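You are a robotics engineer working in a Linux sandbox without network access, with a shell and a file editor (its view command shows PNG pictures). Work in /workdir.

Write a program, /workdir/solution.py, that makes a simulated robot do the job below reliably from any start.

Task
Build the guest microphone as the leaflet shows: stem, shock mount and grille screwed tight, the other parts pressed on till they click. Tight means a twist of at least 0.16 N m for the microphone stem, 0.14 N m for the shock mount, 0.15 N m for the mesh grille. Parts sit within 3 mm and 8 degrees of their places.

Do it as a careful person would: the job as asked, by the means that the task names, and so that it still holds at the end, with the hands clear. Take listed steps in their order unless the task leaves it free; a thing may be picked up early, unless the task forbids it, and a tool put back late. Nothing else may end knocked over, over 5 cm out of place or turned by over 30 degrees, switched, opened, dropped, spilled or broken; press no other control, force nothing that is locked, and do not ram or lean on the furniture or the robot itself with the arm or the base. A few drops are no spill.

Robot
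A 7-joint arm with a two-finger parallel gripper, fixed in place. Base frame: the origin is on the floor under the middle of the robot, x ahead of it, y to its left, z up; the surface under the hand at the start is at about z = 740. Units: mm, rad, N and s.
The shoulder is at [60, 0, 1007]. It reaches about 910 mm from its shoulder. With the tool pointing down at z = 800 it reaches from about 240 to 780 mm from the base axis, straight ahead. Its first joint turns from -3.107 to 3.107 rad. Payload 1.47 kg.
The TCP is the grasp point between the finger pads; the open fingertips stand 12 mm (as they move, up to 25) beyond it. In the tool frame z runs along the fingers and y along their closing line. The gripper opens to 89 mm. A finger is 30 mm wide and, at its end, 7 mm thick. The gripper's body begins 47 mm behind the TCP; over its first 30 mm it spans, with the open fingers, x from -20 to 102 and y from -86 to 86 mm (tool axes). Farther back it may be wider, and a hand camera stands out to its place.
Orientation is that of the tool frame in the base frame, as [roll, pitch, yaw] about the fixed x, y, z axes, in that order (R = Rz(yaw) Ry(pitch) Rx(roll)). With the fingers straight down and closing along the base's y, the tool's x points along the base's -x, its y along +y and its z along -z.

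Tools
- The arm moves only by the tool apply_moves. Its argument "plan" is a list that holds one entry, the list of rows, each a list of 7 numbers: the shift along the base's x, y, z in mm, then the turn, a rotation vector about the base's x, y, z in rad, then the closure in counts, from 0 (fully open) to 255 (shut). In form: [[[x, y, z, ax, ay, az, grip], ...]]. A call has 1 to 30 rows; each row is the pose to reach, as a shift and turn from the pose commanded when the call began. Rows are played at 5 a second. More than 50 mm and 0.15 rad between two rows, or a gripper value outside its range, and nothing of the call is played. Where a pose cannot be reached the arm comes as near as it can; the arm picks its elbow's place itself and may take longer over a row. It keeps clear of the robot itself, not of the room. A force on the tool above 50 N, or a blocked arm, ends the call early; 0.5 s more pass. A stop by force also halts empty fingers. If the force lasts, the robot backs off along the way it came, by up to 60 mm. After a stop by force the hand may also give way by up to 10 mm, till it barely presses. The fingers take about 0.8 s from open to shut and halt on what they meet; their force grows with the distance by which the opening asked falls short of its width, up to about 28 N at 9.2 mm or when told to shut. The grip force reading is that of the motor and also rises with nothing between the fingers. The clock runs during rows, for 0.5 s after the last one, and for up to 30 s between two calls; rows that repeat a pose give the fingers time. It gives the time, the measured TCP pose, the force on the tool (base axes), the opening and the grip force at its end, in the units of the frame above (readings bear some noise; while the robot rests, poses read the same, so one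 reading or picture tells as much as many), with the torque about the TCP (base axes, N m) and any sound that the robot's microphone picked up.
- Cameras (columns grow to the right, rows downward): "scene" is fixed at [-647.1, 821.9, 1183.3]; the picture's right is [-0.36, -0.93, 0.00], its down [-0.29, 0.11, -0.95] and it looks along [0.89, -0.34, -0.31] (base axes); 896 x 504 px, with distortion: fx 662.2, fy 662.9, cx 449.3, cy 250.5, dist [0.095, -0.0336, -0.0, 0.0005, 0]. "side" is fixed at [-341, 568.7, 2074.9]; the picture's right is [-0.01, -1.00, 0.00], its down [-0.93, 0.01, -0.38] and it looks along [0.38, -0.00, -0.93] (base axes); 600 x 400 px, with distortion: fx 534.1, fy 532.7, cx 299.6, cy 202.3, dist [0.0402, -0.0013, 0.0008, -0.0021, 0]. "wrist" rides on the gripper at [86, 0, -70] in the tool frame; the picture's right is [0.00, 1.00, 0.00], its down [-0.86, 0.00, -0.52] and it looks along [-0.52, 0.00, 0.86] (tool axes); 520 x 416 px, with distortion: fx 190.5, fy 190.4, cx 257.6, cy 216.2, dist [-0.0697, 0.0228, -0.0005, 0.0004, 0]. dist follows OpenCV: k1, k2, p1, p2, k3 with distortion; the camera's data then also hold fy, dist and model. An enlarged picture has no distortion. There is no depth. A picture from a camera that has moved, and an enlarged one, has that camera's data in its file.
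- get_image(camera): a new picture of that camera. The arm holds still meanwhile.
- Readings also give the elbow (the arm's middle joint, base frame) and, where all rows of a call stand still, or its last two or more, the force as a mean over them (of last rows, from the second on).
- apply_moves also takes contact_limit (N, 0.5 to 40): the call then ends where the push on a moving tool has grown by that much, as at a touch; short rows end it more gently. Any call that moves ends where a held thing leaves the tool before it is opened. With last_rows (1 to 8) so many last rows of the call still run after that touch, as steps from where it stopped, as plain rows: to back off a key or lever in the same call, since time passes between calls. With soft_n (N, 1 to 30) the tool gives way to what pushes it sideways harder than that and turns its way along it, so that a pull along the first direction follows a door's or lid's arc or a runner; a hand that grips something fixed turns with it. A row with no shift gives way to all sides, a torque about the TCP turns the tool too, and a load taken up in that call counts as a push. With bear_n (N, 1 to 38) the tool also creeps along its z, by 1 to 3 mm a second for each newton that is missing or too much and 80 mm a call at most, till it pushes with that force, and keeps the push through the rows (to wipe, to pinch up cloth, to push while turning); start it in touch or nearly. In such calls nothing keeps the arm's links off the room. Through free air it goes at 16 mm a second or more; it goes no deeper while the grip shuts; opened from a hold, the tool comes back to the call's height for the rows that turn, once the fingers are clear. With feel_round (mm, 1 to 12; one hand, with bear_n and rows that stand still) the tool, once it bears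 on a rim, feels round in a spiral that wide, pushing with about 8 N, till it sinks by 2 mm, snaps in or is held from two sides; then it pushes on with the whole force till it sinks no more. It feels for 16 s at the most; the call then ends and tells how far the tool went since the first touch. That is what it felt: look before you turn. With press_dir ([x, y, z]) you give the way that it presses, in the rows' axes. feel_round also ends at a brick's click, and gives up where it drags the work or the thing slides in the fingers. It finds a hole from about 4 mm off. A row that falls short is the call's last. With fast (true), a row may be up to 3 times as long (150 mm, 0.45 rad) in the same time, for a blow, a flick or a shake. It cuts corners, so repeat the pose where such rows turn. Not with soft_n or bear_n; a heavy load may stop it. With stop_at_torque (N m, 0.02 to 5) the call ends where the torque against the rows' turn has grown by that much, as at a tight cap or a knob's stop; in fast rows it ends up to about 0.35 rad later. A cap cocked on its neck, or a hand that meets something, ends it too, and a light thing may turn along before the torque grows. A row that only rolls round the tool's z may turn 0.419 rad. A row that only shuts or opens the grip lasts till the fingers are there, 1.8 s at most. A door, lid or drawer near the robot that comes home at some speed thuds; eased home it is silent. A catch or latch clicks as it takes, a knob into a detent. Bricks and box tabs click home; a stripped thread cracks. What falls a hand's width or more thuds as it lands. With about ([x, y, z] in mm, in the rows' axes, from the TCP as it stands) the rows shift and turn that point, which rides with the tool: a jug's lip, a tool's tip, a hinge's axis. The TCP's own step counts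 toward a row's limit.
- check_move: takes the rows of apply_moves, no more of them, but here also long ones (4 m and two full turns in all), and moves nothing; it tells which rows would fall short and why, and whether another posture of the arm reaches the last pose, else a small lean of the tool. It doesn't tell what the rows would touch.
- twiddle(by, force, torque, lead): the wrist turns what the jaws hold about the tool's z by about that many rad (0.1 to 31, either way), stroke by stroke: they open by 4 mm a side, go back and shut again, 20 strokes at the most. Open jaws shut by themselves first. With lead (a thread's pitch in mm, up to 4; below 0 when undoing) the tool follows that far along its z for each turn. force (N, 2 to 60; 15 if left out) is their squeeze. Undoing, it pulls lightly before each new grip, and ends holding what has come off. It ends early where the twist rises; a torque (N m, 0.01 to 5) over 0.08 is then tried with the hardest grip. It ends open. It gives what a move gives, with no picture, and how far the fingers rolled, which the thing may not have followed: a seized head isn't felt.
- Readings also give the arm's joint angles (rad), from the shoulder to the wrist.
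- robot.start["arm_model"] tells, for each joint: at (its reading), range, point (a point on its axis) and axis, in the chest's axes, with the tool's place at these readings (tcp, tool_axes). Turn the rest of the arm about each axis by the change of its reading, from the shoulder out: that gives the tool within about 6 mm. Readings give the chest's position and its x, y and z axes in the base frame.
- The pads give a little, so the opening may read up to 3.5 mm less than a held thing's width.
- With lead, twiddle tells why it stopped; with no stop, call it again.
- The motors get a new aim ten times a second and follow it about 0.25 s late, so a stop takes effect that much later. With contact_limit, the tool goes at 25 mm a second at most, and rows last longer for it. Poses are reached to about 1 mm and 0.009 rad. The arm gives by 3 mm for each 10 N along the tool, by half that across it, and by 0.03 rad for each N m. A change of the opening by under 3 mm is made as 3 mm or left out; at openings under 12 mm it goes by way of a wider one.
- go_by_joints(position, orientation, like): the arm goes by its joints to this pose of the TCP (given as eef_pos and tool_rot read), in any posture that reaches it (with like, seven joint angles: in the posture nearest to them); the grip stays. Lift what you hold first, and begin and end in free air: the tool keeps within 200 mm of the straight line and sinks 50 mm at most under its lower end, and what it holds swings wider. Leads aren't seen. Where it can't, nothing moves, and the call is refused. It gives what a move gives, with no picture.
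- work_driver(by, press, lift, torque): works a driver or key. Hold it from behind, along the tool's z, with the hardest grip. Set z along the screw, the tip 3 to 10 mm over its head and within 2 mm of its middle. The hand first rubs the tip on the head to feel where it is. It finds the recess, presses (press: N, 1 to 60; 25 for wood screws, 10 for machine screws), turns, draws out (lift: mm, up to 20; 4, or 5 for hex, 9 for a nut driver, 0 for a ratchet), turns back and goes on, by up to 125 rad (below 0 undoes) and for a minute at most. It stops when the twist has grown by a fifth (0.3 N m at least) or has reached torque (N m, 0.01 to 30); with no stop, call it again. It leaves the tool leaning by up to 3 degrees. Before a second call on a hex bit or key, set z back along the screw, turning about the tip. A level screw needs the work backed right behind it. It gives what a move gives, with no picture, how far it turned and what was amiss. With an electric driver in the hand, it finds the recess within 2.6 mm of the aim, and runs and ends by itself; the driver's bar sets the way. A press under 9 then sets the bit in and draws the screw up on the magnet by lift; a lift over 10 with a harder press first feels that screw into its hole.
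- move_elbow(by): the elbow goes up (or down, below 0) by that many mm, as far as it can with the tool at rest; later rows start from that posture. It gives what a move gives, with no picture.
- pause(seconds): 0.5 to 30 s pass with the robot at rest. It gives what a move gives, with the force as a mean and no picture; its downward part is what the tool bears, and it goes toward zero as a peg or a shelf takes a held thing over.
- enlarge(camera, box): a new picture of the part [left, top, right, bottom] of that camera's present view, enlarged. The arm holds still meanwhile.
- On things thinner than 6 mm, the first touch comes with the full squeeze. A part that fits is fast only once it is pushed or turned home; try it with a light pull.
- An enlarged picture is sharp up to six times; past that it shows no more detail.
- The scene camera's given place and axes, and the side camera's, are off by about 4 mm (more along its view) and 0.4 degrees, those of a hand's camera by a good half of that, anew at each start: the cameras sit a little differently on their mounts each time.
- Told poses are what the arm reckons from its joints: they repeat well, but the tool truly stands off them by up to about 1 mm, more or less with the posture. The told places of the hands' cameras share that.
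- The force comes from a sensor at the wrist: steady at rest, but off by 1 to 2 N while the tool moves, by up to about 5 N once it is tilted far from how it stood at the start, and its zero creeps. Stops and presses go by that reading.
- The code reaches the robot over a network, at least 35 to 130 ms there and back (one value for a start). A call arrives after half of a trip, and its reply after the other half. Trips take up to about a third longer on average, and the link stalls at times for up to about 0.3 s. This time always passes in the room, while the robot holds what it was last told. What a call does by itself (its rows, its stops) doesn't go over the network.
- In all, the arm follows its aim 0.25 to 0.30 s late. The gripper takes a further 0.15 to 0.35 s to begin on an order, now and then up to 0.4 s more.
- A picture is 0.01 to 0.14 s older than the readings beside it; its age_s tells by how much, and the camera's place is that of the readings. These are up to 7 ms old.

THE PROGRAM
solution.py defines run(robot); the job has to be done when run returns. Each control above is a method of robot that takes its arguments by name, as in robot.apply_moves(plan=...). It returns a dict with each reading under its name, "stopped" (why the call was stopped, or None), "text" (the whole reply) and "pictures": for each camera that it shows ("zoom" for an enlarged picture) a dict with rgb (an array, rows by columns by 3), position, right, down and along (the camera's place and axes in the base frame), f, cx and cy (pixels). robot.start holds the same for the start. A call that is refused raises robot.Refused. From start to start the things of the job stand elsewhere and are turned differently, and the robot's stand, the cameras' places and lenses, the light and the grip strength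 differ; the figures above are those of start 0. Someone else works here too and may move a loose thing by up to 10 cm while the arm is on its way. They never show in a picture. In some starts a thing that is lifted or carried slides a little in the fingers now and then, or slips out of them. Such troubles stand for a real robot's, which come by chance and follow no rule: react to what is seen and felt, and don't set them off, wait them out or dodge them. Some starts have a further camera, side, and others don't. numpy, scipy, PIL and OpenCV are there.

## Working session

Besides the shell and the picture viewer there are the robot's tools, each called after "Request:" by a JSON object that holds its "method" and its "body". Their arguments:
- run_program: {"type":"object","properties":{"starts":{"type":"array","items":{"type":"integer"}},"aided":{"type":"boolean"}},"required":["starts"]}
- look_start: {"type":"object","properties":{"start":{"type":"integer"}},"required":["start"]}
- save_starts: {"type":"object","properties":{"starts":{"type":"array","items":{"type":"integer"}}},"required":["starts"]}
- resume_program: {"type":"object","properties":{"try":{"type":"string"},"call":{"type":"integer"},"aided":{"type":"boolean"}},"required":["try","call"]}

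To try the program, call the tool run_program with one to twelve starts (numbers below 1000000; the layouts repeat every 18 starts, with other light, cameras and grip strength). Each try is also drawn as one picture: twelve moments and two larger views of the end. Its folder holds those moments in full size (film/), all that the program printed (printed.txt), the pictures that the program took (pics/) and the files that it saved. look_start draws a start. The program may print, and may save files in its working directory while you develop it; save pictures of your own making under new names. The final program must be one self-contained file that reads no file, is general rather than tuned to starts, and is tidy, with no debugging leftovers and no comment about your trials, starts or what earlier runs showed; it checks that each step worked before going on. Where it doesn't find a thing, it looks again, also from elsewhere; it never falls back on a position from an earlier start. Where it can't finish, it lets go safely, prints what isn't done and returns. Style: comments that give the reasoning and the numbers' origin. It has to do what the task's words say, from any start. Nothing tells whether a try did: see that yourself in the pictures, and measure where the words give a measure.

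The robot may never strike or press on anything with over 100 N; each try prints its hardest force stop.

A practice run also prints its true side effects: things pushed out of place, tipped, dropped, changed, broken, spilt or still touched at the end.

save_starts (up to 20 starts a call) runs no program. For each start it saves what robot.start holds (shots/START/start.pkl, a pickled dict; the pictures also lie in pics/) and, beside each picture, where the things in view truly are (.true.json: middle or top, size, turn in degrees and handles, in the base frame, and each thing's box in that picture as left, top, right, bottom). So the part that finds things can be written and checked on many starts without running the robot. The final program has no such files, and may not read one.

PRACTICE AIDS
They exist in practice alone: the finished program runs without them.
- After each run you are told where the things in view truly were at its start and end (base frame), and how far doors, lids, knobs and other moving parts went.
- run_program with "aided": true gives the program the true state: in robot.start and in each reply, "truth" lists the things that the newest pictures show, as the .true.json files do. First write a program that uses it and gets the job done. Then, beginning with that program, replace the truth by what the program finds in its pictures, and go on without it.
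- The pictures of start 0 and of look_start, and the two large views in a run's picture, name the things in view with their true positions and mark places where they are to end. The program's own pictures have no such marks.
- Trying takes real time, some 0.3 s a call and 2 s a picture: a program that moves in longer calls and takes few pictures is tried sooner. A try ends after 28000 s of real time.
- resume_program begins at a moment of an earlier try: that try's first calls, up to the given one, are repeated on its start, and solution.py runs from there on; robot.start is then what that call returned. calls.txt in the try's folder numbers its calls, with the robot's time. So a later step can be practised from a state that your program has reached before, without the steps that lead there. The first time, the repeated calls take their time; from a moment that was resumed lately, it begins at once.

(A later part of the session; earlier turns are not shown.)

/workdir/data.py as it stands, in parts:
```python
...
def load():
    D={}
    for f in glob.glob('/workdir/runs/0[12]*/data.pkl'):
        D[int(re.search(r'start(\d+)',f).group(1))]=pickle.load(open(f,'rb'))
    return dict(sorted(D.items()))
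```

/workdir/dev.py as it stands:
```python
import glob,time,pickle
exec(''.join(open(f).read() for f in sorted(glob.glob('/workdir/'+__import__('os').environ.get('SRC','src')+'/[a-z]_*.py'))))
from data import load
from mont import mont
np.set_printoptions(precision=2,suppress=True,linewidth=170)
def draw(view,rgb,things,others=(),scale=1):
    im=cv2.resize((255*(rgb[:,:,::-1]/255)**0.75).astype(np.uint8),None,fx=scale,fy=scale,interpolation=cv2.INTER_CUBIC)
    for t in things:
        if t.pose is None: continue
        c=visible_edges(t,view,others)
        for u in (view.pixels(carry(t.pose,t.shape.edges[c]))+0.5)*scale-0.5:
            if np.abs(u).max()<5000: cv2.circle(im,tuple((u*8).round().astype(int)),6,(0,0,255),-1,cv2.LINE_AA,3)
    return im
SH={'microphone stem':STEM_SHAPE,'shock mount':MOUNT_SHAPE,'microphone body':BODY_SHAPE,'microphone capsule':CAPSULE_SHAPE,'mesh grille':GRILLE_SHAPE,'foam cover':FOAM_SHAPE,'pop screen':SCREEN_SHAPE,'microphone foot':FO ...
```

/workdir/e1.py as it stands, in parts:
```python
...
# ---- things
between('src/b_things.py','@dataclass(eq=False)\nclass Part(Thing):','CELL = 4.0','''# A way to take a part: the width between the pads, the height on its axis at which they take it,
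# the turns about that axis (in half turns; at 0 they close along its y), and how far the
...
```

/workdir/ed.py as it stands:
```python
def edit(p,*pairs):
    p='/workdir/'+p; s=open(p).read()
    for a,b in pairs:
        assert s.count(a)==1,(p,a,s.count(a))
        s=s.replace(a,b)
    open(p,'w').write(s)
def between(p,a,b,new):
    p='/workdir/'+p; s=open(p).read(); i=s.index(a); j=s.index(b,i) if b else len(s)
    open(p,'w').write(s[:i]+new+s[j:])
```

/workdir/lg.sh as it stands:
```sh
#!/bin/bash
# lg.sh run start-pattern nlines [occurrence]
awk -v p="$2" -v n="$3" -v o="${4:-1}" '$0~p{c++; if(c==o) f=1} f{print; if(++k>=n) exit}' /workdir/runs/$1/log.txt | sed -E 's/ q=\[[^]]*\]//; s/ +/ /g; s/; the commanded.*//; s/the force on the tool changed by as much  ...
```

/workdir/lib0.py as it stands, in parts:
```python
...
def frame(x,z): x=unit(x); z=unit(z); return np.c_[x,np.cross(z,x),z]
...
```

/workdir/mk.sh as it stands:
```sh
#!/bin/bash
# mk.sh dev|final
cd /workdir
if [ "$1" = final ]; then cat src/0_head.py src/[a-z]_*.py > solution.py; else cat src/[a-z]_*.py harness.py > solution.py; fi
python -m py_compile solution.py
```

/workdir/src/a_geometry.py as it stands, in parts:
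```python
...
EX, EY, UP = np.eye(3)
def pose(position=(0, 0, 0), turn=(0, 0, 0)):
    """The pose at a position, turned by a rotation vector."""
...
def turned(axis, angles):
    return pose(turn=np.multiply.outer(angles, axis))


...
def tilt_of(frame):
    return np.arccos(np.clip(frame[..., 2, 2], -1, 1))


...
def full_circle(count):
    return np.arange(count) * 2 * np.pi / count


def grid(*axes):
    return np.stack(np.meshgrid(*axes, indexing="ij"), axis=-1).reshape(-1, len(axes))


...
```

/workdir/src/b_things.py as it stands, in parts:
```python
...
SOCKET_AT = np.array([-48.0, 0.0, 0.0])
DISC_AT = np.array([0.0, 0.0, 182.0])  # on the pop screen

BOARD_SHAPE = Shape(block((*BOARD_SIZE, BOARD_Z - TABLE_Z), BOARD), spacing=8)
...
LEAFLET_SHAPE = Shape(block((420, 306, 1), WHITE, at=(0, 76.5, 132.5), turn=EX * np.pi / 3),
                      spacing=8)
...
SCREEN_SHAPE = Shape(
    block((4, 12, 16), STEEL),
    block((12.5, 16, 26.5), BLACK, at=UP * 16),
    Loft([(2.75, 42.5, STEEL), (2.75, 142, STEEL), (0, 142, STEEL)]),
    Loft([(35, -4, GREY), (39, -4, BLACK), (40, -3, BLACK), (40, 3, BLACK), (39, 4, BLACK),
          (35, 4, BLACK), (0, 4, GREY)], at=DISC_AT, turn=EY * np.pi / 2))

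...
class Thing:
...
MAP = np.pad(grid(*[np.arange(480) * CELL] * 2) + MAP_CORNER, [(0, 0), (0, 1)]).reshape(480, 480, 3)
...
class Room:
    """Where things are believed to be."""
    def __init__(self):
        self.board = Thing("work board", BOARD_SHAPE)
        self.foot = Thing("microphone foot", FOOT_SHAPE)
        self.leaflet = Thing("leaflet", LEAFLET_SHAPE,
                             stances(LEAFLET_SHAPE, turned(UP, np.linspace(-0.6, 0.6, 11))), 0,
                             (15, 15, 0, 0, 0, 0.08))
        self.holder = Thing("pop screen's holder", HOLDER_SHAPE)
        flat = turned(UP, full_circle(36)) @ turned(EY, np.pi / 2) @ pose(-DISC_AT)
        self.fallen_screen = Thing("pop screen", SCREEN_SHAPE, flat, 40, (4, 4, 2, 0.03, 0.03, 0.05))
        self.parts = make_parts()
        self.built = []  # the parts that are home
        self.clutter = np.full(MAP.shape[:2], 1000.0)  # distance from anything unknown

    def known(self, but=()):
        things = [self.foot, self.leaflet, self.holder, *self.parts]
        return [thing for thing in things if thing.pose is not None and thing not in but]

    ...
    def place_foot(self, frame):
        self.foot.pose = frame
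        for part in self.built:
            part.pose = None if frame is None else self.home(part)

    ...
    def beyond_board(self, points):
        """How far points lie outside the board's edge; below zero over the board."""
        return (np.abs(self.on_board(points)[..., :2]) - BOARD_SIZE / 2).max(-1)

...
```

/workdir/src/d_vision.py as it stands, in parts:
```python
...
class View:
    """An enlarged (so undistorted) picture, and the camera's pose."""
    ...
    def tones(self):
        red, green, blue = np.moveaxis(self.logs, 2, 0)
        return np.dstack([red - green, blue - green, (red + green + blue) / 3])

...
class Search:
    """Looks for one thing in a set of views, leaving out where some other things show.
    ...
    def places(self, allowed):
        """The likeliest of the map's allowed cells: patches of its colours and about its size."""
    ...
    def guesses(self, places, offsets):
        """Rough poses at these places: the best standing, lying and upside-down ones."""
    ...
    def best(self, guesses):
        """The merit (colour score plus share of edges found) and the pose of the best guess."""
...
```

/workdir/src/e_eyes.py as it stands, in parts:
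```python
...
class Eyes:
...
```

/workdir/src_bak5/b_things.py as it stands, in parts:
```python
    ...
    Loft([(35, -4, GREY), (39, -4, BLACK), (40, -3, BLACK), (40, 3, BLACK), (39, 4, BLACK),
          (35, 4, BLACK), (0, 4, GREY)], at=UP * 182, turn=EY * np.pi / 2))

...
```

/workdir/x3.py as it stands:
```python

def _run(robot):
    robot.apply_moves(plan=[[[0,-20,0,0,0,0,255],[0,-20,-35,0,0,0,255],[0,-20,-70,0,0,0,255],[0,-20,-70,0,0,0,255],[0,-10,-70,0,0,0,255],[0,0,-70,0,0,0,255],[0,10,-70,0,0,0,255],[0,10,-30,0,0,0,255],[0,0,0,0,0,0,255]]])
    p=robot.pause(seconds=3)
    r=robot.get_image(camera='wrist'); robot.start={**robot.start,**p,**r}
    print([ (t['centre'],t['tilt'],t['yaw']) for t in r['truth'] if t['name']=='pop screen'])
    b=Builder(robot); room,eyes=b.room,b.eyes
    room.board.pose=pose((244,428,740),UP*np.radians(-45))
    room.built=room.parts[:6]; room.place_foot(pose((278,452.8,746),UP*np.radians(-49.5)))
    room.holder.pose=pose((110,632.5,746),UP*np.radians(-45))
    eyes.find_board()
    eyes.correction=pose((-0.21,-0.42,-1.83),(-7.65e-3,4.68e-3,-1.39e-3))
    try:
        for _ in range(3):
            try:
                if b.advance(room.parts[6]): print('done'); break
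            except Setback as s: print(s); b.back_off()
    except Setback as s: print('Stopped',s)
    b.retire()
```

View /workdir/v1.jpg

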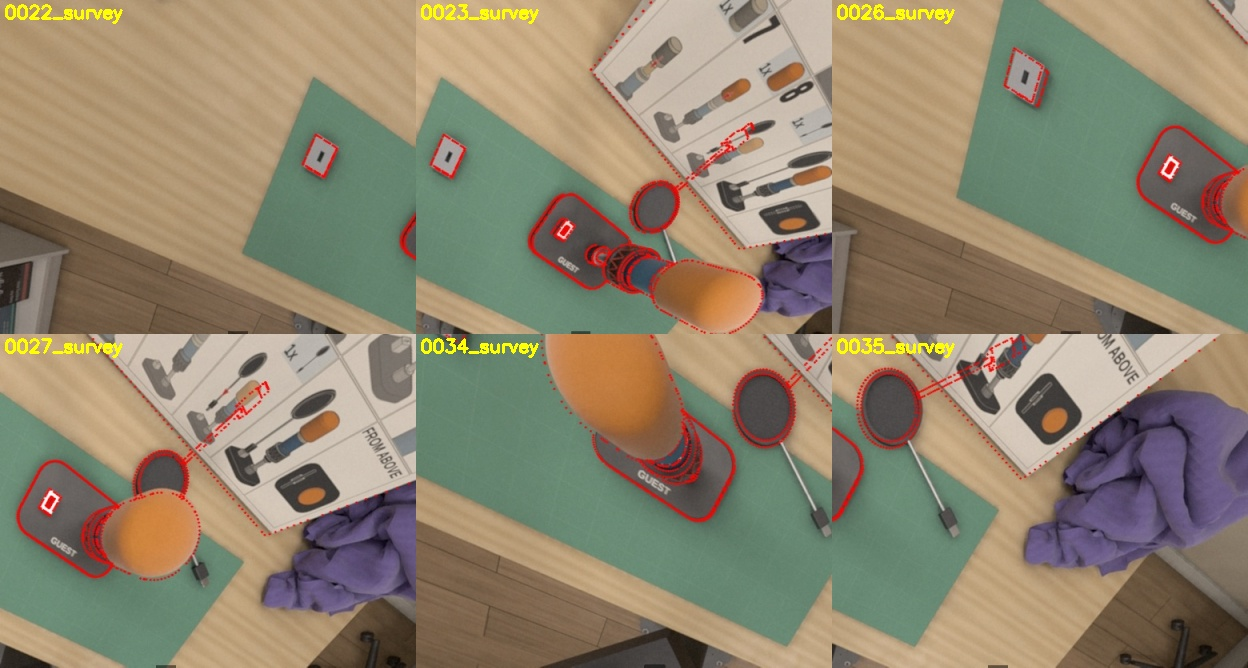

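```bash
cd /workdir; python - <<'E'
from ed import *
edit('src/b_things.py',('''        flat = turned(UP, full_circle(36)) @ turned(EY, np.pi / 2) @ pose(-DISC_AT)
        self.fallen_screen = Thing("pop screen", SCREEN_SHAPE, flat, 40, (4, 4, 2, 0.03, 0.03, 0.05))
''','''        # Lying flat, it is placed by the patch that its plug makes, and turned to suit the disc.
        flat = turned(UP, full_circle(72)) @ turned(EY, np.pi / 2) @ pose(-UP * 26)
        self.fallen_screen = Thing("pop screen", SCREEN_SHAPE, flat, 11, (2, 2, 2, 0.02, 0.02, 0.02))
'''),('''DISC_AT = np.array([0.0, 0.0, 182.0])  # on the pop screen
''',''),('at=DISC_AT, turn','at=UP * 182, turn'))
E
cat > t16.py <<'E'
from dev import *
import json,sys
run=sys.argv[1]; true=np.array(eval(sys.argv[2]))
fs=sorted(glob.glob(f'runs/{run}/pics/*_zoom.json'),key=lambda f:int(f.split('/')[-1].split('_')[0]))
P=[]
for f in fs:
    d=json.load(open(f))
    if abs(d['f']-307)<25: d['rgb']=cv2.imread(f[:-4]+'png')[:,:,::-1]; d['n']=int(f.split('/')[-1].split('_')[0]); P.append(d)
G=[[]]
for p in P:
    if G[-1] and (p['n']-G[-1][-1]['n']>6 or len(G[-1])==8): G.append([])
    G[-1].append(p)
for g in [g for g in G if len(g)>=6 and g[0]['n']>600][int(sys.argv[3]):int(sys.argv[3])+5]:
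    W=[View(p) for p in g]; tint=np.median(np.concatenate([v.tones[v.green] for v in W]),0)
    for v in W: v.tint=tint; v.frame=v.frame@pose((-0.21,-0.42,-1.83),(-7.65e-3,4.68e-3,-1.39e-3))
    room=Room(); room.board.pose=pose((244,428,740),UP*np.radians(-45))
    room.built=room.parts[:6]; room.place_foot(pose((278,452.8,746),UP*np.radians(-49.5)))
    room.holder.pose=pose((110,632.5,746),UP*np.radians(-45)); room.leaflet.pose=pose((518.3,558.9,872.8),UP*np.radians(-52))@pose(-LEAFLET_SHAPE.centre)
    e=Eyes.__new__(Eyes); e.room=room; t=room.fallen_screen; t0=time.time()
    s=Search(t,W,room,room.known(but=[room.holder])); pl=s.places(room.beyond_board(MAP)<220)
    m,f=s.best(s.guesses(pl,grid(*[[-0.5,0,0.5]]*2,[0])*t.blob)); t.pose=f
    print(g[0]['n'],pl[:,:2].astype(int).tolist(),round(m,2),(t.centre-true).round(1),np.degrees(tilt_of(f)).round(1),round(time.time()-t0))
E
python t16.py 038_start51 "(434,404,751)" 0 > o0.txt & python t16.py 030_start51 "(429,406,751)" 0 > o1.txt; wait; cat o0.txt o1.txt
```

```text
646 [[456, 324], [116, 640], [100, 624], [116, 288], [176, 916]] 1.18 [ 1.2 -1.1 -1.9] 92.0 4
662 [[176, 912], [456, 320], [248, 152], [116, 640], [100, 624]] 1.19 [ 1.7 -1.6 -1.8] 92.3 4
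685 [[456, 324], [32, 368], [116, 640], [100, 628], [124, 280]] 1.17 [ 1.2 -0.2 -2.2] 92.1 4
726 [[456, 320], [116, 640], [100, 624], [136, 264], [232, 168]] 1.14 [ 2.3 -1.8 -0.6] 92.0 4
764 [[456, 324], [116, 644], [108, 616], [224, 176], [128, 272]] 1.16 [ 0.8  0.8 -2.1] 92.5 4
638 [[-76, 536], [-40, 444], [448, 324], [32, 368], [116, 640]] 1.13 [-0.1 -0.9 -1.8] 91.9 6
664 [[400, 104], [500, 136], [448, 324], [116, 640], [100, 624]] 1.17 [ 1.6 -2.2 -0.6] 92.0 4
689 [[-52, 680], [-80, 580], [448, 328], [116, 644], [100, 624]] 1.12 [ 0.2  0.4 -1.6] 92.2 4
707 [[448, 328], [116, 640], [100, 624], [192, 212], [116, 288]] 1.2 [ 0.5 -1.3 -1.5] 91.8 4
726 [[380, 100], [448, 324], [180, 908], [116, 640], [100, 624]] 1.2 [ 1.2 -1.8 -1.9] 91.9 3
```

```bash
cd /workdir; ./mk.sh dev; cat x3.py >> solution.py
```

```text
(no output)
```

Request:
{"method": "resume_program", "body": {"try": "030_start51", "call": 590, "aided": true}}

```text
start 51: the program ran to its end; ended at 1068 s after 146 calls; force stops 0; side effects: none; picture: runs/039_start51/film.png
truly, at the start (base frame, mm): microphone stem middle [218.0, 381.0, 759.0], turned -97.0 degrees; shock mount middle [61.0, 447.0, 768.0], turned -86.0 degrees; microphone body middle [374.0, 328.0, 767.0], turned 42.0 degrees; microphone capsule middle [424.0, 426.0, 757.0], turned 152.0 degrees; mesh grille middle [320.0, 171.0, 769.0], turned 143.0 degrees; foam cover middle [469.0, 380.0, 775.0], turned -129.0 degrees; pop screen middle [110.0, 633.0, 857.0], turned -45.0 degrees; green work board middle [244.0, 428.0, 751.0], turned -45.0 degrees; microphone foot middle [272.0, 456.0, 763.0], turned -45.0 degrees
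truly, at the end (base frame, mm): microphone stem middle [296.0, 433.0, 799.0], turned -155.0 degrees; shock mount middle [296.0, 433.0, 846.0], turned -127.0 degrees; microphone body middle [296.0, 433.0, 890.0], turned -26.0 degrees; foam cover middle [296.0, 433.0, 954.0], turned -112.0 degrees; pop screen middle [444.0, 288.0, 750.0], turned -75.0 degrees; purple t-shirt middle [724.0, 283.0, 784.0], its own corners (two of the hem, then the upper outer ends) [[652.0, 344.0, 743.0], [744.0, 289.0, 742.0], [576.0, 249.0, 752.0], [718.0, 374.0, 741.0]], the middle of its top edge [780.0, 183.0, 745.0], 12% lying open; microphone foot middle [278.0, 454.0, 763.0], turned -49.0 degrees; green work board middle [244.0, 428.0, 751.0], turned -45.0 degrees; guest microphone leaflet middle [535.0, 573.0, 873.0], turned -52.0 degrees
[([434.0, 404.0, 751.0], 92, 36.0)]
```

```bash
cd /workdir; W=190 ./lg.sh 039_start51 "^inspect" 60 | grep -v "^ = \|by.: 80" | sed -E 's/ t=[0-9.]+//; s/ Mz=[^ ]+//' | head -50
```

```text
inspect pop screen cpu=25
 #37 n=5 [-97.83 -34.7 -28.04 -0.16 0.12 0.29 0 ] -> [225.2, 233.4, 1032.0] w=88.8 F=[0.1, 0.1, 0.0] 
 #40 n=11 [41.61 -174.57 9.73 0 0 -1.05 0 ] -> [266.4, 58.7, 1041.8] w=88.8 F=[0.0, 0.2, -0.1] 
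 #44 n=21 [-90.12 101.13 -8.81 0 0 2.3 0 ] -> [176.5, 160.0, 1032.6] w=88.8 F=[0.0, 0.3, -0.2] 
 #45 n=4 [-16.16 8.13 -0.84 0 0 0.32 0 ] -> [160.4, 168.1, 1031.9] w=88.8 F=[0.2, 0.4, 0.1] 
 inspect False 0.00 pop screen c=[225.6 168.6 851 ] tilt=0.4 err=[-208.4 -235.4 100 ] true tilt=92 yaw=-34.1/36.0
survey cpu=26
 #49 n=21 [-34.83 272.24 44.21 0.2 0.05 -2.31 0 ] -> [125.8, 440.7, 1076.2] w=88.8 F=[0.1, 0.7, -0.1] 
 #50 n=6 [-43.43 68.08 -16.2 0.11 0.05 -0.53 0 ] -> [82.1, 508.3, 1060.0] w=88.8 F=[0.1, 0.2, -0.1] 
 #54 n=6 [120.47 -119.73 0 0 0 0 0 ] -> [202.7, 388.7, 1059.8] w=88.8 F=[-0.1, 0.2, 0.1] 
 #58 n=7 [-0.13 -0.13 0.2 0.36 -0.35 0 0 ] -> [203.1, 388.9, 1060.5] w=88.8 F=[0.4, -0.1, -0.1] 
 #62 n=7 [119.68 -120.53 -0.5 -0.36 0.35 0 0 ] -> [321.9, 268.0, 1059.8] w=88.8 F=[-0.2, 0.4, 0.1] 
 spot 0.79 0.78 foot c=[278 452.8 763 ] tilt=0.0 err=[0 -1.2 0 ] true tilt=0 yaw=-49.5/-49.0
 spot 0.36 0.79 pop screen None
 spot 1.12 0.36 pop screen c=[434.9 403.9 748.5] tilt=92.2 err=[0.9 -0.1 -2.5] true tilt=92 yaw=-142.6/36.0
 correction [-0.21 -0.42 -1.83 -7.65 4.68 -1.39]
inspect pop screen cpu=53
 #66 n=8 [165.59 9.35 -157.88 0.11 -0.23 0.22 0 ] -> [488.4, 277.6, 901.6] w=88.8 F=[0.1, 0.5, 0.1] 
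 #69 n=8 [-21.29 183.09 27.66 -0.38 0.23 0.51 0 ] -> [466.5, 461.1, 929.9] w=88.8 F=[0.0, 0.1, -0.2] 
 #72 n=16 [-73.27 -167.81 8.94 -0.01 0 1.57 0 ] -> [393.9, 292.7, 938.4] w=88.8 F=[-0.2, 0.1, 0.0] 
 inspect True 1.12 pop screen c=[435.1 403.6 750.2] tilt=93.0 err=[1.1 -0.4 -0.8] true tilt=92 yaw=-142.7/36.0
pick pop screen cpu=55
approach pop screen cpu=55
 #74 n=1 [0 0 0 0 0 0 163.31] -> [393.8, 293.0, 938.3] w=32.5 F=[0.0, 0.0, -0.1] 
 #76 n=9 [69.25 61.63 -91.07 -0.29 -0.05 -0.74 163.31] -> [462.4, 354.4, 847.0] w=32.5 F=[-0.4, 0.0, -0.3] 
 approach slant=78 lean=17 hold=[-30.32 0 33.44]
 check True 0.60 pic 77 pop screen c=[434.7 404.4 750.2] tilt=92.9 err=[0.7 0.4 -0.8] true tilt=92 yaw=-143.5/36.0
 #78 n=3 [-0.38 -2.05 -9.47 0 -0.01 -0.01 163.31] -> [462.1, 352.9, 837.6] w=32.5 F=[-0.3, 0.0, 0.0] 
 #79 n=3 [-3.09 -15.86 -51.77 0 0 0 163.31] {'contact_limit': 3.5} -> [459.2, 336.1, 785.8] w=32.5 F=[0.0, 0.1, -0.1] 
 #80 n=3 [-0.52 -0.77 -5.71 0 0 0 163.31] {'contact_limit': 3.5} -> [459.0, 335.5, 780.4] w=32.5 F=[-0.1, -0.1, -0.2] 
 #81 n=1 [0 0 0 0 0 0 255.] -> [458.5, 335.7, 780.2] w=17.9 F=[0.1, -0.1, -0.1] 
 #82 n=4 [0 0 6 0 0 0 255.] {'contact_limit': 6} -> [458.4, 336.0, 785.9] w=17.9 F=[-0.1, 0.0, -0.7] 
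 #83 n=2 [0.1 -0.3 34.3 0 0 0 255 ] {'contact_limit': 8} -> [458.3, 335.8, 820.9] w=17.9 F=[-0.4, 0.1, -0.8] 
park pop screen cpu=56
 #85 n=8 [-14.71 -120.21 25.62 0.07 -0.13 -0.27 255 ] -> [443.9, 215.3, 845.9] w=17.9 F=[-0.3, 0.1, -0.9] 
 hold True H0=0.55 H1=0.58 pic 86 moved [1.13 0.45 0.32 -0.01 0.11 -0.04] pop screen c=[443.4 290.3 819 ] tilt=89.9 err=[0.4 1.3 -1 ] true tilt=89 yaw=48.2/-164.0 tool err [1.5 0.4 0.7]
 #87 n=3 [-0.72 -0.7 -8.9 0 0 -0.01 255 ] -> [443.0, 214.3, 837.4] w=17.9 F=[-0.3, 0.0, -0.6] 
 #88 n=3 [0.18 0.3 -52.4 0 0 0 255 ] {'contact_limit': 3.5} -> [443.1, 214.7, 785.0] w=17.9 F=[-0.2, -0.2, -0.8] 
 #89 n=10 [0.08 -0.1 -14 0 0 0 255 ] {'contact_limit': 3.5} -> [443.7, 214.8, 780.0] w=17.9 F=[-0.4, 0.1, 0.1] stopped in row 6: TOUCH
 #90 n=1 [0 0 0 0 0 0 175.06] -> [443.7, 214.8, 779.9] w=28.0 F=[-0.2, 0.0, -0.1] 
 #91 n=4 [-0.19 14.8 68.42 0 0 0 175.06] -> [443.6, 229.5, 848.3] w=28.0 F=[-0.3, 0.4, -0.5] 
advance pop screen cpu=57
inspect pop screen cpu=57
 #93 n=6 [-0.38 125.57 82.52 0.21 0 -0.01 175.06] -> [442.6, 355.7, 930.5] w=28.0 F=[0.1, 0.2, -0.5] 
 #96 n=7 [91.63 -140.41 10.28 0.01 0.01 -0.53 175.06] -> [534.8, 214.6, 941.5] w=28.0 F=[-0.1, 0.2, -0.5] 
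 #99 n=12 [-162.65 12.65 0.48 0.02 -0.48 1.03 175.06] -> [371.1, 227.9, 941.3] w=28.0 F=[-0.2, 0.3, -0.3] 
 inspect True 1.26 pop screen c=[443.4 287.9 751.8] tilt=91.0 err=[0.4 -0.1 -0.2] true tilt=91 yaw=-100.1/89.0
pick pop screen cpu=59
```

```bash
cd /workdir; ls; cat mk.sh; cat x3.py; wc -l src/*
```

```text
__pycache__
cal.pkl
col.pkl
collect.py
d0.txt
d1.txt
data.py
dev.py
dims.py
dims2.py
e1.py
ed.py
exp.sh
harness.py
lg.sh
lib0.py
meas.py
mk.sh
mont.py
o0.txt
o1.txt
pics
poses.pkl
runs
shots
showdata.py
solution.py
spinfix.py
src
src_bak2
src_bak3
src_bak4
src_bak5
start0
survey.py
t1.py
t10.py
t11.py
t12.out
t12.py
t13.py
t14.py
t15.py
t16.py
t2.py
t2.txt
t3.py
t4.py
t5.py
t6.py
t7.py
t8.py
t9.py
v
v1.jpg
x1.py
x2.py
x3.py
#!/bin/bash
# mk.sh dev|final
cd /workdir
if [ "$1" = final ]; then cat src/0_head.py src/[a-z]_*.py > solution.py; else cat src/[a-z]_*.py harness.py > solution.py; fi
python -m py_compile solution.py

def _run(robot):
    robot.apply_moves(plan=[[[0,-20,0,0,0,0,255],[0,-20,-35,0,0,0,255],[0,-20,-70,0,0,0,255],[0,-20,-70,0,0,0,255],[0,-10,-70,0,0,0,255],[0,0,-70,0,0,0,255],[0,10,-70,0,0,0,255],[0,10,-30,0,0,0,255],[0,0,0,0,0,0,255]]])
    p=robot.pause(seconds=3)
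    r=robot.get_image(camera='wrist'); robot.start={**robot.start,**p,**r}
    print([ (t['centre'],t['tilt'],t['yaw']) for t in r['truth'] if t['name']=='pop screen'])
    b=Builder(robot); room,eyes=b.room,b.eyes
    room.board.pose=pose((244,428,740),UP*np.radians(-45))
    room.built=room.parts[:6]; room.place_foot(pose((278,452.8,746),UP*np.radians(-49.5)))
    room.holder.pose=pose((110,632.5,746),UP*np.radians(-45))
    eyes.find_board()
    eyes.correction=pose((-0.21,-0.42,-1.83),(-7.65e-3,4.68e-3,-1.39e-3))
    try:
        for _ in range(3):
            try:
                if b.advance(room.parts[6]): print('done'); break
            except Setback as s: print(s); b.back_off()
    except Setback as s: print('Stopped',s)
    b.retire()
  109 src/a_geometry.py
  325 src/b_things.py
  330 src/c_arm.py
  307 src/d_vision.py
  328 src/e_eyes.py
  443 src/f_job.py
 1842 total
```

```bash
cd /workdir; cat src/f_job.py
```

```text
# ----------------------------------------------------------------------------------------------
# The job
# ----------------------------------------------------------------------------------------------

STANDOFF = 70.0  # the hand stops this far back from a grip, to look once more
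HOVER = 45.0  # from this far over its entry, a held part does not hide what it goes on
ROLL_LIMIT = 2.7  # strokes stay 0.35 rad short of the last joint's stops
TURNS = 3  # of each thread
# Angles between the fingers and a part's axis, the handiest first. Over 0 the camera is towards
# the part's top; at 65 a lying part is taken with little lean, and stood up with the hand clear.
SLANTS = np.radians([0, -10, -20, -30, 15, 30, 40, 65, 78, 90, -90, 115, 140, 155])


def holds_of(part):
    """Poses that the part may have in the tool frame, each with the width between the pads."""
    for width, waist, spins, reaches in part.grips:
        for slant, reach, higher, spin in product(SLANTS, reaches, (0, 4), spins):
            hold = (pose(UP * (tip_reach(width) - reach)) @ turned(EY, np.pi - slant)
                    @ pose(-UP * (waist + higher)) @ turned(UP, np.pi * spin))
            if part.shape.distance(hold, hand_points(width + 3), 5).min() > 0.5:
                yield hold, width


def alike(part, frame):
    """The poses in which the part looks as it does in this one."""
    if not part.round:
        return frame[None]
    level = np.cross(UP, axis_of(frame)) @ frame[:3, :3]  # as y lies in a grip from above
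    return frame @ turned(UP, np.arctan2(level[1], level[0]) + full_circle(32))


def backed(tools, distances):
    """Each tool pose, drawn back along its fingers by each of the distances."""
    return tools[:, None] @ pose(-np.outer(distances, UP))


def raised(tools, heights):
    return shifted(tools[:, None], np.outer(heights, UP))


def open_hand(width, gap):
    """The hand opened round a width, as far forward as its tips come when they shut on it."""
    opening = width + 2 * gap
    return hand_points(opening) + UP * max(0, tip_reach(width) - tip_reach(opening))


class Builder:
    def __init__(self, robot):
        self.room = Room()
        self.arm = Arm(robot, self.room)
        self.eyes = Eyes(robot, self.arm, self.room)
        self.tries = 0  # to put the part on with the present grip
        self.uses = Counter()  # of each hold, on the present part

    # Planning

    def grip_paths(self, part, hold, width, gap):
        """Ways down to the part for this hold, each ending with the lift."""
        tools = alike(part, part.pose) @ inv(hold)
        paths = np.concatenate([backed(tools, (STANDOFF, 40, 15, 0)), raised(tools, [STANDOFF])], 1)
        lean = np.pi - tilt_of(tools)
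        return self.arm.ranked(paths[lean < 0.9], open_hand(width, gap), 0.7 * gap,
                               merits=-20 * lean[lean < 0.9])

    def seat_paths(self, part, hold, width, spare=2.0):
        """Ways down to the part's place for this hold, each ending with the retreat. Before the
        grip they are planned with room to spare, since the true hold will differ a little."""
        tools = alike(part, self.room.home(part)) @ pose(UP * (part.rest - spare)) @ inv(hold)
        paths = np.concatenate([raised(tools, (part.entry - part.rest + HOVER, 20, 0)),
                                backed(tools, (30, STANDOFF))], 1)
        return self.arm.ranked(paths, open_hand(width, 5), 1.0 + spare, ignore=[part])

    def parking_paths(self, part, hold, width):
        """Ways to set the part down on free board: upright if the hold allows that, else lying
        with its top away from the robot, which is how it is best taken up again."""
        room = self.room

        def paths_to(poses, merits):
            tools = poses.reshape(-1, 4, 4) @ inv(hold)
            paths = np.concatenate([raised(tools, (STANDOFF, 30, 0)), backed(tools, [STANDOFF])], 1)
            return self.arm.ranked(paths, open_hand(width, 5), 6, ignore=[part], merits=merits)

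        def paths_to_spots(turns):
            poses = room.settled(part.shape, outward[:, None] @ stances(part.shape, turns))
            return paths_to(poses, np.repeat(merits[best], poses.shape[1]))

        spots = carry(room.board.pose, grid(np.arange(-240, 241, 40), np.arange(-80, 81, 40), [25]))
        air = room.distance(spots, ignore=[part], horizon=80)
        reach = length(spots[:, :2] - self.arm.kinematics.points[0, :2])
        merits = air.clip(0, 80) / 2 - np.abs(reach - 480) / 10
        best = [index for index in np.argsort(-merits) if air[index] > part.shape.radius + 8][:12]
        outward = pose(spots[best], np.outer(np.arctan2(spots[best, 1], spots[best, 0]), UP))
        if part.round:
            upright = paths_to_spots(turned(UP, full_circle(16)))
        else:  # the pop screen stands only in its holder
            upright = paths_to(room.holder.pose, 0)
        lying = turned(UP, np.linspace(-1.5, 1.5, 7)) @ turned(EY, np.pi / 2)
        return upright if len(upright) else paths_to_spots(lying[:, None] @ turned(UP, [0, np.pi]))

    def approach(self, part):
        """Opens the hand and brings it before the part, with the handiest hold that can put the
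        part on, or else with one that can set it down better. A hold that has twice come to
        nothing is passed over. Gives the grip's pose, the hold and its width."""
        arm = self.arm
        holds = [(hold, width) for hold, width in holds_of(part) if self.uses[hold.tobytes()] < 2]
        for onward, gap, (hold, width) in product((self.seat_paths, self.parking_paths), (8, 4),
                                                  holds):
            paths = self.grip_paths(part, hold, width, gap)
            if len(paths) and len(onward(part, hold, width)):
                arm.set_opening(width + 2 * gap)
                path = arm.go_to_first(paths)
                if path is not None:
                    return path[3], hold, width
        raise Setback("the hand can't get at it")

    # Taking and leaving

    def pick(self, part):
        arm, eyes = self.arm, self.eyes
        grip, hold, width = self.approach(part)
        part.pose = grip @ hold
        if not eyes.check(part, eyes.look_at(part), (0.7, 0.7, 0.2, 0.005, 0.005, 0.01)):
            raise Setback("it is no longer where it was")
        grip = part.pose @ inv(hold)
        arm.slide(grip @ pose(-UP * (STANDOFF - 10)))
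        arm.feel(grip @ pose(-UP * 6))
        if length(place_of(arm.tool) - place_of(grip)) > 9:
            raise Setback("the fingers touched something on the way down")
        arm.feel(grip, pace=2.5)
        arm.set_opening(part.squeeze)
        if not (part.squeeze or width) - 5 < arm.opening < width + 2.5:  # pads give by 3.5 mm
            raise Setback(f"the fingers closed to {arm.opening:.0f} mm instead of on it")
        # The pads have centred it, but along them it is where it was seen.
        off = step_between(hold, inv(arm.tool) @ part.pose) * (1, 0, 1, 0, 1, 0)
        arm.take_hold(part, stepped(hold, off))
        arm.held_width, arm.clicked, self.tries = width, False, 0
        self.uses[hold.tobytes()] += 1
        if not self.lift():
            raise Setback("it is caught on something")

    def lift(self):
        """Raises the held part by 40 mm, pulling only lightly; tells whether it came. From its
        place, where it may sit askew, it comes off along its axis."""
        arm, start, part = self.arm, self.arm.tool, self.arm.held
        way = axis_of(part.pose) if self.room.near_home(part) and tilt_of(part.pose) < 0.6 else UP
        return not (arm.feel(shifted(start, way * 6), pace=1.5, force=6)
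                    or arm.feel(shifted(start, way * 40), force=8))

    def let_go(self):
        """Opens the fingers by 5 mm a side and draws them back along their length."""
        arm = self.arm
        arm.held = None
        arm.set_opening(max(arm.held_width, arm.opening) + 10)
        arm.slide(arm.tool @ pose(-UP * STANDOFF))

    def park(self, part):
        """Sets the held part down on the board."""
        arm = self.arm
        path = arm.go_to_first(self.parking_paths(part, arm.hold, arm.held_width))
        if path is None:
            raise Setback("there is no room to set it down")
        place = path[2] @ arm.hold
        self.eyes.check_hold([self.eyes.look_at(part)])
        tool = place @ inv(arm.hold)
        arm.slide(shifted(tool, UP * (STANDOFF - 10)))
        if not arm.feel(shifted(tool, UP * 8)):
            arm.feel(shifted(tool, -UP * 6), pace=1.5)
        if not part.round and tilt_of(place) < 0.5 and self.above(tool) > part.entry / 2:
            self.hop(part, tool)  # it has missed the holder's slot
        self.let_go()

    # Putting a part on

    def sight_seat(self, part, whole_foot):
        """Measures, in the same pictures, the held part and what it is to go on. Gives the tool's
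        pose in which the part is home."""
        room, eyes = self.room, self.eyes
        ends = np.stack([place_of(room.home(part)) + UP * part.entry, place_of(part.pose)])
        close = eyes.zoom(ends.mean(0), length(ends[1] - ends[0]) / 3 + 32)
        if not eyes.check_hold([close, eyes.look_at(part)]):
            raise Setback("it does not sit in the fingers as it was taken")
        if whole_foot:
            if not eyes.check(room.foot, eyes.look_at(room.foot), 2 * LEVEL_SPREAD, if_hidden=True):
                eyes.in_doubt = True
                raise Setback("the foot is no longer where it was")
            room.place_foot(room.foot.pose)
        # The nearest edges tell best where the mouth is: from the bottom up, shift the foot to
        # agree with each thing on it.
        for below in map(copy, [room.foot, *(room.built if part.round else [])][-3:]):
            before = place_of(below.pose)
            eyes.check(below, close, (0.5, 0.5, 0, 0, 0, 0))
            room.place_foot(shifted(room.foot.pose, place_of(below.pose) - before))
        homes = alike(part, room.home(part))
        home = homes[np.argmin(length(step_between(part.pose, homes)[:, 3:]))]
        return home @ inv(self.arm.hold)

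    def above(self, tool):
        """How far the hand is over this pose."""
        return self.arm.tool[2, 3] - tool[2, 3]

    def insert(self, part):
        """Lowers the held part onto its stud or into its socket, as far as it goes by itself."""
        arm = self.arm
        self.tries += 1
        if arm.go_to_first(self.seat_paths(part, arm.hold, arm.held_width, 0)) is None:
            raise Setback("there is no way to its place")
        for height, whole_foot in ((12, True), (3, False)):
            tool = self.sight_seat(part, whole_foot)
            change = step_between(arm.tool, tool)
            if length(change[:2]) > 15 or length(change[3:]) > 0.2:  # more than the plan allows for
                raise Setback("it has shifted in the fingers")
            arm.slide(shifted(tool, UP * (part.entry + height)))
        arm.slide(shifted(tool, UP * (part.entry + 3)))  # once more, to take up the arm's play
        if part.squeeze:
            # Squeezed, the foam binds on the grille's dome; let go, it slides down by itself.
            with suppress(Slipped):
                arm.feel(shifted(tool, UP * (part.entry - 14)), pace=1.0, force=2.5)
            self.let_go()
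            part.pose = shifted(self.room.home(part), UP * part.rest)
        elif not (self.lower(part, tool) or (self.rub if part.round else self.hop)(part, tool)):
            raise Setback("it did not go on")

    def lower(self, part, tool):
        """Lowers the part towards the tool's pose till it touches; tells whether it went in."""
        if not self.arm.feel(shifted(tool, -UP * 4), pace=1.5):
            self.eyes.in_doubt = True
            raise Setback("it met nothing where its place was")
        return self.above(tool) < part.rest + 2.5  # rims lie 4.5 mm or more over the rest

    def rub(self, part, tool):
        """Searches on from a rim; tells whether the part went in. Mostly it hangs on the mouth's
        chamfer, where a yielding push is enough and a spiral would only drag the foot about."""
        arm, rim = self.arm, self.above(tool)
        for force, manner in ((4, {"soft_n": 1}), (8, {"feel_round": 4})):
            arm.bear(force, 7, **manner)
            height = self.above(tool)
            arm.relax(force)
            if height < part.rest + (4.5 if rim - height > 2.5 else 2.5):
                return True
        return False

    def hop(self, part, tool):
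        """Rubbing would swing the pop screen in the fingers, so it hops from spot to spot of a
        spiral. They lie 1 mm apart, for a slot with 0.5 mm to spare on each side."""
        rim = self.above(tool)
        for count in range(1, 16):
            aim = shifted(tool, turned(UP, 2.4 * count)[:3, 0] * 0.55 * np.sqrt(count))
            self.arm.slide(shifted(aim, UP * (rim + 2)))
            if self.lower(part, aim) or rim - self.above(tool) > part.entry / 2:
                return True
        return False

    def is_on(self, part):
        """Whether the part is on its place, fast or not. Its height is seen to about 3 mm. The
        foam may hang askew on the grille; a touch from above then lets it drop."""
        off = place_of(part.pose) - place_of(self.room.home(part))
        aside, highest, tilt = (6, part.entry, 0.3) if part.squeeze else (4, part.rest + 3.5, 0.14)
        return length(off[:2]) < aside and -5 < off[2] < highest and tilt_of(part.pose) < tilt

    def confirm(self, part):
        view = self.eyes.look_at(part)
        if not (self.eyes.check(part, view, (0.7, 0.7, 1.5, 0.01, 0.01, 0.01)) and self.is_on(part)):
            self.eyes.in_doubt |= not part.squeeze  # the work on it may have shifted the foot
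            raise Setback("it is not to be seen on its place")

    def come_over(self, part, opening, tips):
        """Brings the fingers over a part that is on its place, along its axis, and checks that it
        is there. Gives the tool's pose with the fingertips at a height over its underside."""
        arm = self.arm
        place = place_of(part.pose) + UP * (tips + tip_reach(opening))
        tools = pose(place, np.outer(full_circle(16), UP)) @ HAND_DOWN
        arm.set_opening(opening)
        path = arm.go_to_first(
            arm.ranked(raised(tools, (STANDOFF, 30, 0)), hand_points(opening), 2, ignore=[part]))
        if path is None:
            raise Setback("the hand can't get over it")
        before = place_of(part.pose)
        self.confirm(part)
        return shifted(path[-1], (place_of(part.pose) - before) * (1, 1, 0))

    # Making it fast

    def free_roll(self, part, width):
        """The widest range of the last joint through which the hand can roll where it is."""
        arm = self.arm
        angles = np.linspace(-ROLL_LIMIT, ROLL_LIMIT, 37)
        tools = arm.tool @ turned(UP, angles - arm.joints[6])
        joints = np.tile(arm.joints, (len(angles), 1))
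        free = arm.gaps(tools, joints, hand_points(width + 10), [part])[0].min(1) > 2
        here = np.argmin(np.abs(angles - arm.joints[6]))
        run = angles[free & (np.cumsum(~free) == np.cumsum(~free)[here])]
        if len(run) < 6:
            raise Setback("there is no room to turn it")
        return run[0], run[-1]

    def roll(self, angle, pace, lead=0.0, **options):
        """Rolls the hand clockwise, following a thread down; tells whether a stop ended that."""
        count = int(np.ceil(abs(angle) / pace))
        angles = np.arange(1, count + 1) / count * angle
        return self.arm.play(np.outer(angles, [0, 0, -lead / (2 * np.pi), 0, 0, -1]), **options)

    def screw(self, part):
        """Turns the part home, stroke by stroke, and on till the twist is well over the mark."""
        arm, width, tips = self.arm, part.grips[0].width, part.grips[0].waist - 12
        if arm.held and tilt_of(arm.hold) > np.pi - 0.1:
            arm.held = None
        else:
            if arm.held:
                self.let_go()
            if arm.feel(self.come_over(part, width + 12, tips + 1)):
                raise Setback("the fingers touched something on the way down")
        first, last = self.free_roll(part, width)
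        axis, arm.held_width = place_of(arm.tool) * (1, 1, 0), width
        turned_by, creep, twists = 0.0, 0, [0.0]
        while turned_by < 2 * np.pi * (TURNS + 2):
            arm.set_opening(width + 10)
            while arm.joints[6] > first + 0.15:
                self.roll(max(first - arm.joints[6], -2.9), 0.4)
            left = max(0, TURNS - turned_by / (2 * np.pi)) * part.lead
            height = self.room.home(part)[2, 3] + left + tips + tip_reach(width)
            arm.slide(pose(axis + UP * height, UP * (heading_of(arm.tool) + np.pi)) @ HAND_DOWN)
            unloaded = arm.reply["moment"][2]
            arm.set_opening(0)
            if abs(arm.opening - width) > 4:
                raise Setback("it is not between the fingers")
            while arm.joints[6] < last - 0.1:
                start, heading = arm.joints[6], heading_of(arm.tool)
                if creep:  # the twist rises over a third of a radian, up to a hard stop
                    self.roll(0.035, 1, part.lead)
                    creep -= 1
                elif self.roll(min(last - start, 2.9), 0.4 if turned_by < 13 else 0.1, part.lead,
                               stop_at_torque=0.08):
                    creep = 8
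                turned_by += wrapped(heading - heading_of(arm.tool))
                twists.append(arm.reply["moment"][2] - unloaded)
                if twists[-1] > 0.07:
                    creep = 4
                # Readings scatter by about 0.02 N m, hence two of them and a third to spare.
                if min(twists[-2:]) > 1.35 * part.twist or twists[-1] > 2.5 * part.twist:
                    self.let_go()
                    return
        raise Setback("it turns without getting tight")

    def bear_down(self, travel):
        """Presses ever harder, up to the most that a push fit needs, till the part clicks or the
        hand has sunk by the travel."""
        arm, top = self.arm, self.arm.tool[2, 3]
        for force in (6, 11, 16, 21, 26, 31):
            arm.bear(force, 7, soft_n=1)
            if arm.clicked or top - arm.tool[2, 3] > travel:
                break
        arm.relax(force)

    def press(self, part):
        """Presses the part home: in the grip or, if it slides in that, with the fingertips."""
        arm = self.arm
        if arm.held:
            arm.held = None
            self.bear_down(part.rest + 1)
            self.let_go()
        if not arm.clicked:
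            tool = self.come_over(part, part.pin, part.crown)
            depth = part.pose[2, 3] - self.room.home(part)[2, 3]
            if not arm.feel(shifted(tool, UP * 6)):
                arm.feel(shifted(tool, -UP * (depth + 5)), pace=1.5)
            self.bear_down(depth + 8)
            arm.slide(shifted(arm.tool, UP * STANDOFF))
        if not arm.clicked:
            raise Setback("it did not click")

    # The whole

    def advance(self, part):
        """Takes the part as far as it can be taken in one go; tells whether it is home."""
        arm = self.arm
        if self.eyes.in_doubt:
            self.eyes.survey()
        if not arm.held:
            self.eyes.locate(part)
            if not self.is_on(part):
                self.pick(part)
        if arm.held:
            if self.tries >= 2 or not len(self.seat_paths(part, arm.hold, arm.held_width, 0)):
                self.park(part)
                return False
            self.insert(part)
        if part.twist:
            self.screw(part)
        else:
            self.press(part)
        part.pose = self.room.home(part)
        self.confirm(part)
        return True

    def back_off(self):
        """Gets clear after a setback: with the part, unless that is gone or caught."""
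        arm, part = self.arm, self.arm.held
        with suppress(Setback):
            if part and self.lift():
                # The opening does not tell whether the foam is still there.
                if not part.squeeze or self.eyes.check_hold([self.eyes.look_at(part)]):
                    return
            arm.held = None
            arm.set_opening(arm.opening + 12)
            arm.feel(arm.tool @ pose(-UP * 45), force=10)

    def retire(self):
        """Sets down what is still held, and takes the hand clear."""
        for _ in range(3):
            with suppress(Setback):
                if self.arm.held:
                    self.park(self.arm.held)
                self.arm.feel(shifted(self.arm.tool, UP * 40), force=10)
                return

    def install(self, part):
        self.arm.clicked = False
        self.uses.clear()
        for attempt in range(12):
            self.eyes.in_doubt |= attempt % 4 == 3 and not self.arm.held
            try:
                if self.advance(part):
                    self.room.built.append(part)
                    self.room.place_foot(self.room.foot.pose)
                    return
            except Setback as setback:
                print(f"{part.name}: {setback}")
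                self.back_off()
        raise Setback(f"the {part.name} could not be put on")


def run(robot):
    builder = Builder(robot)
    try:
        for part in builder.room.parts:
            builder.install(part)
    except Setback as setback:
        print(f"Stopped: {setback}.")
    builder.retire()
    missing = [part.name for part in builder.room.parts if part not in builder.room.built]
    print(f"Not done: {', '.join(missing)}." if missing else "The microphone is built.")
```

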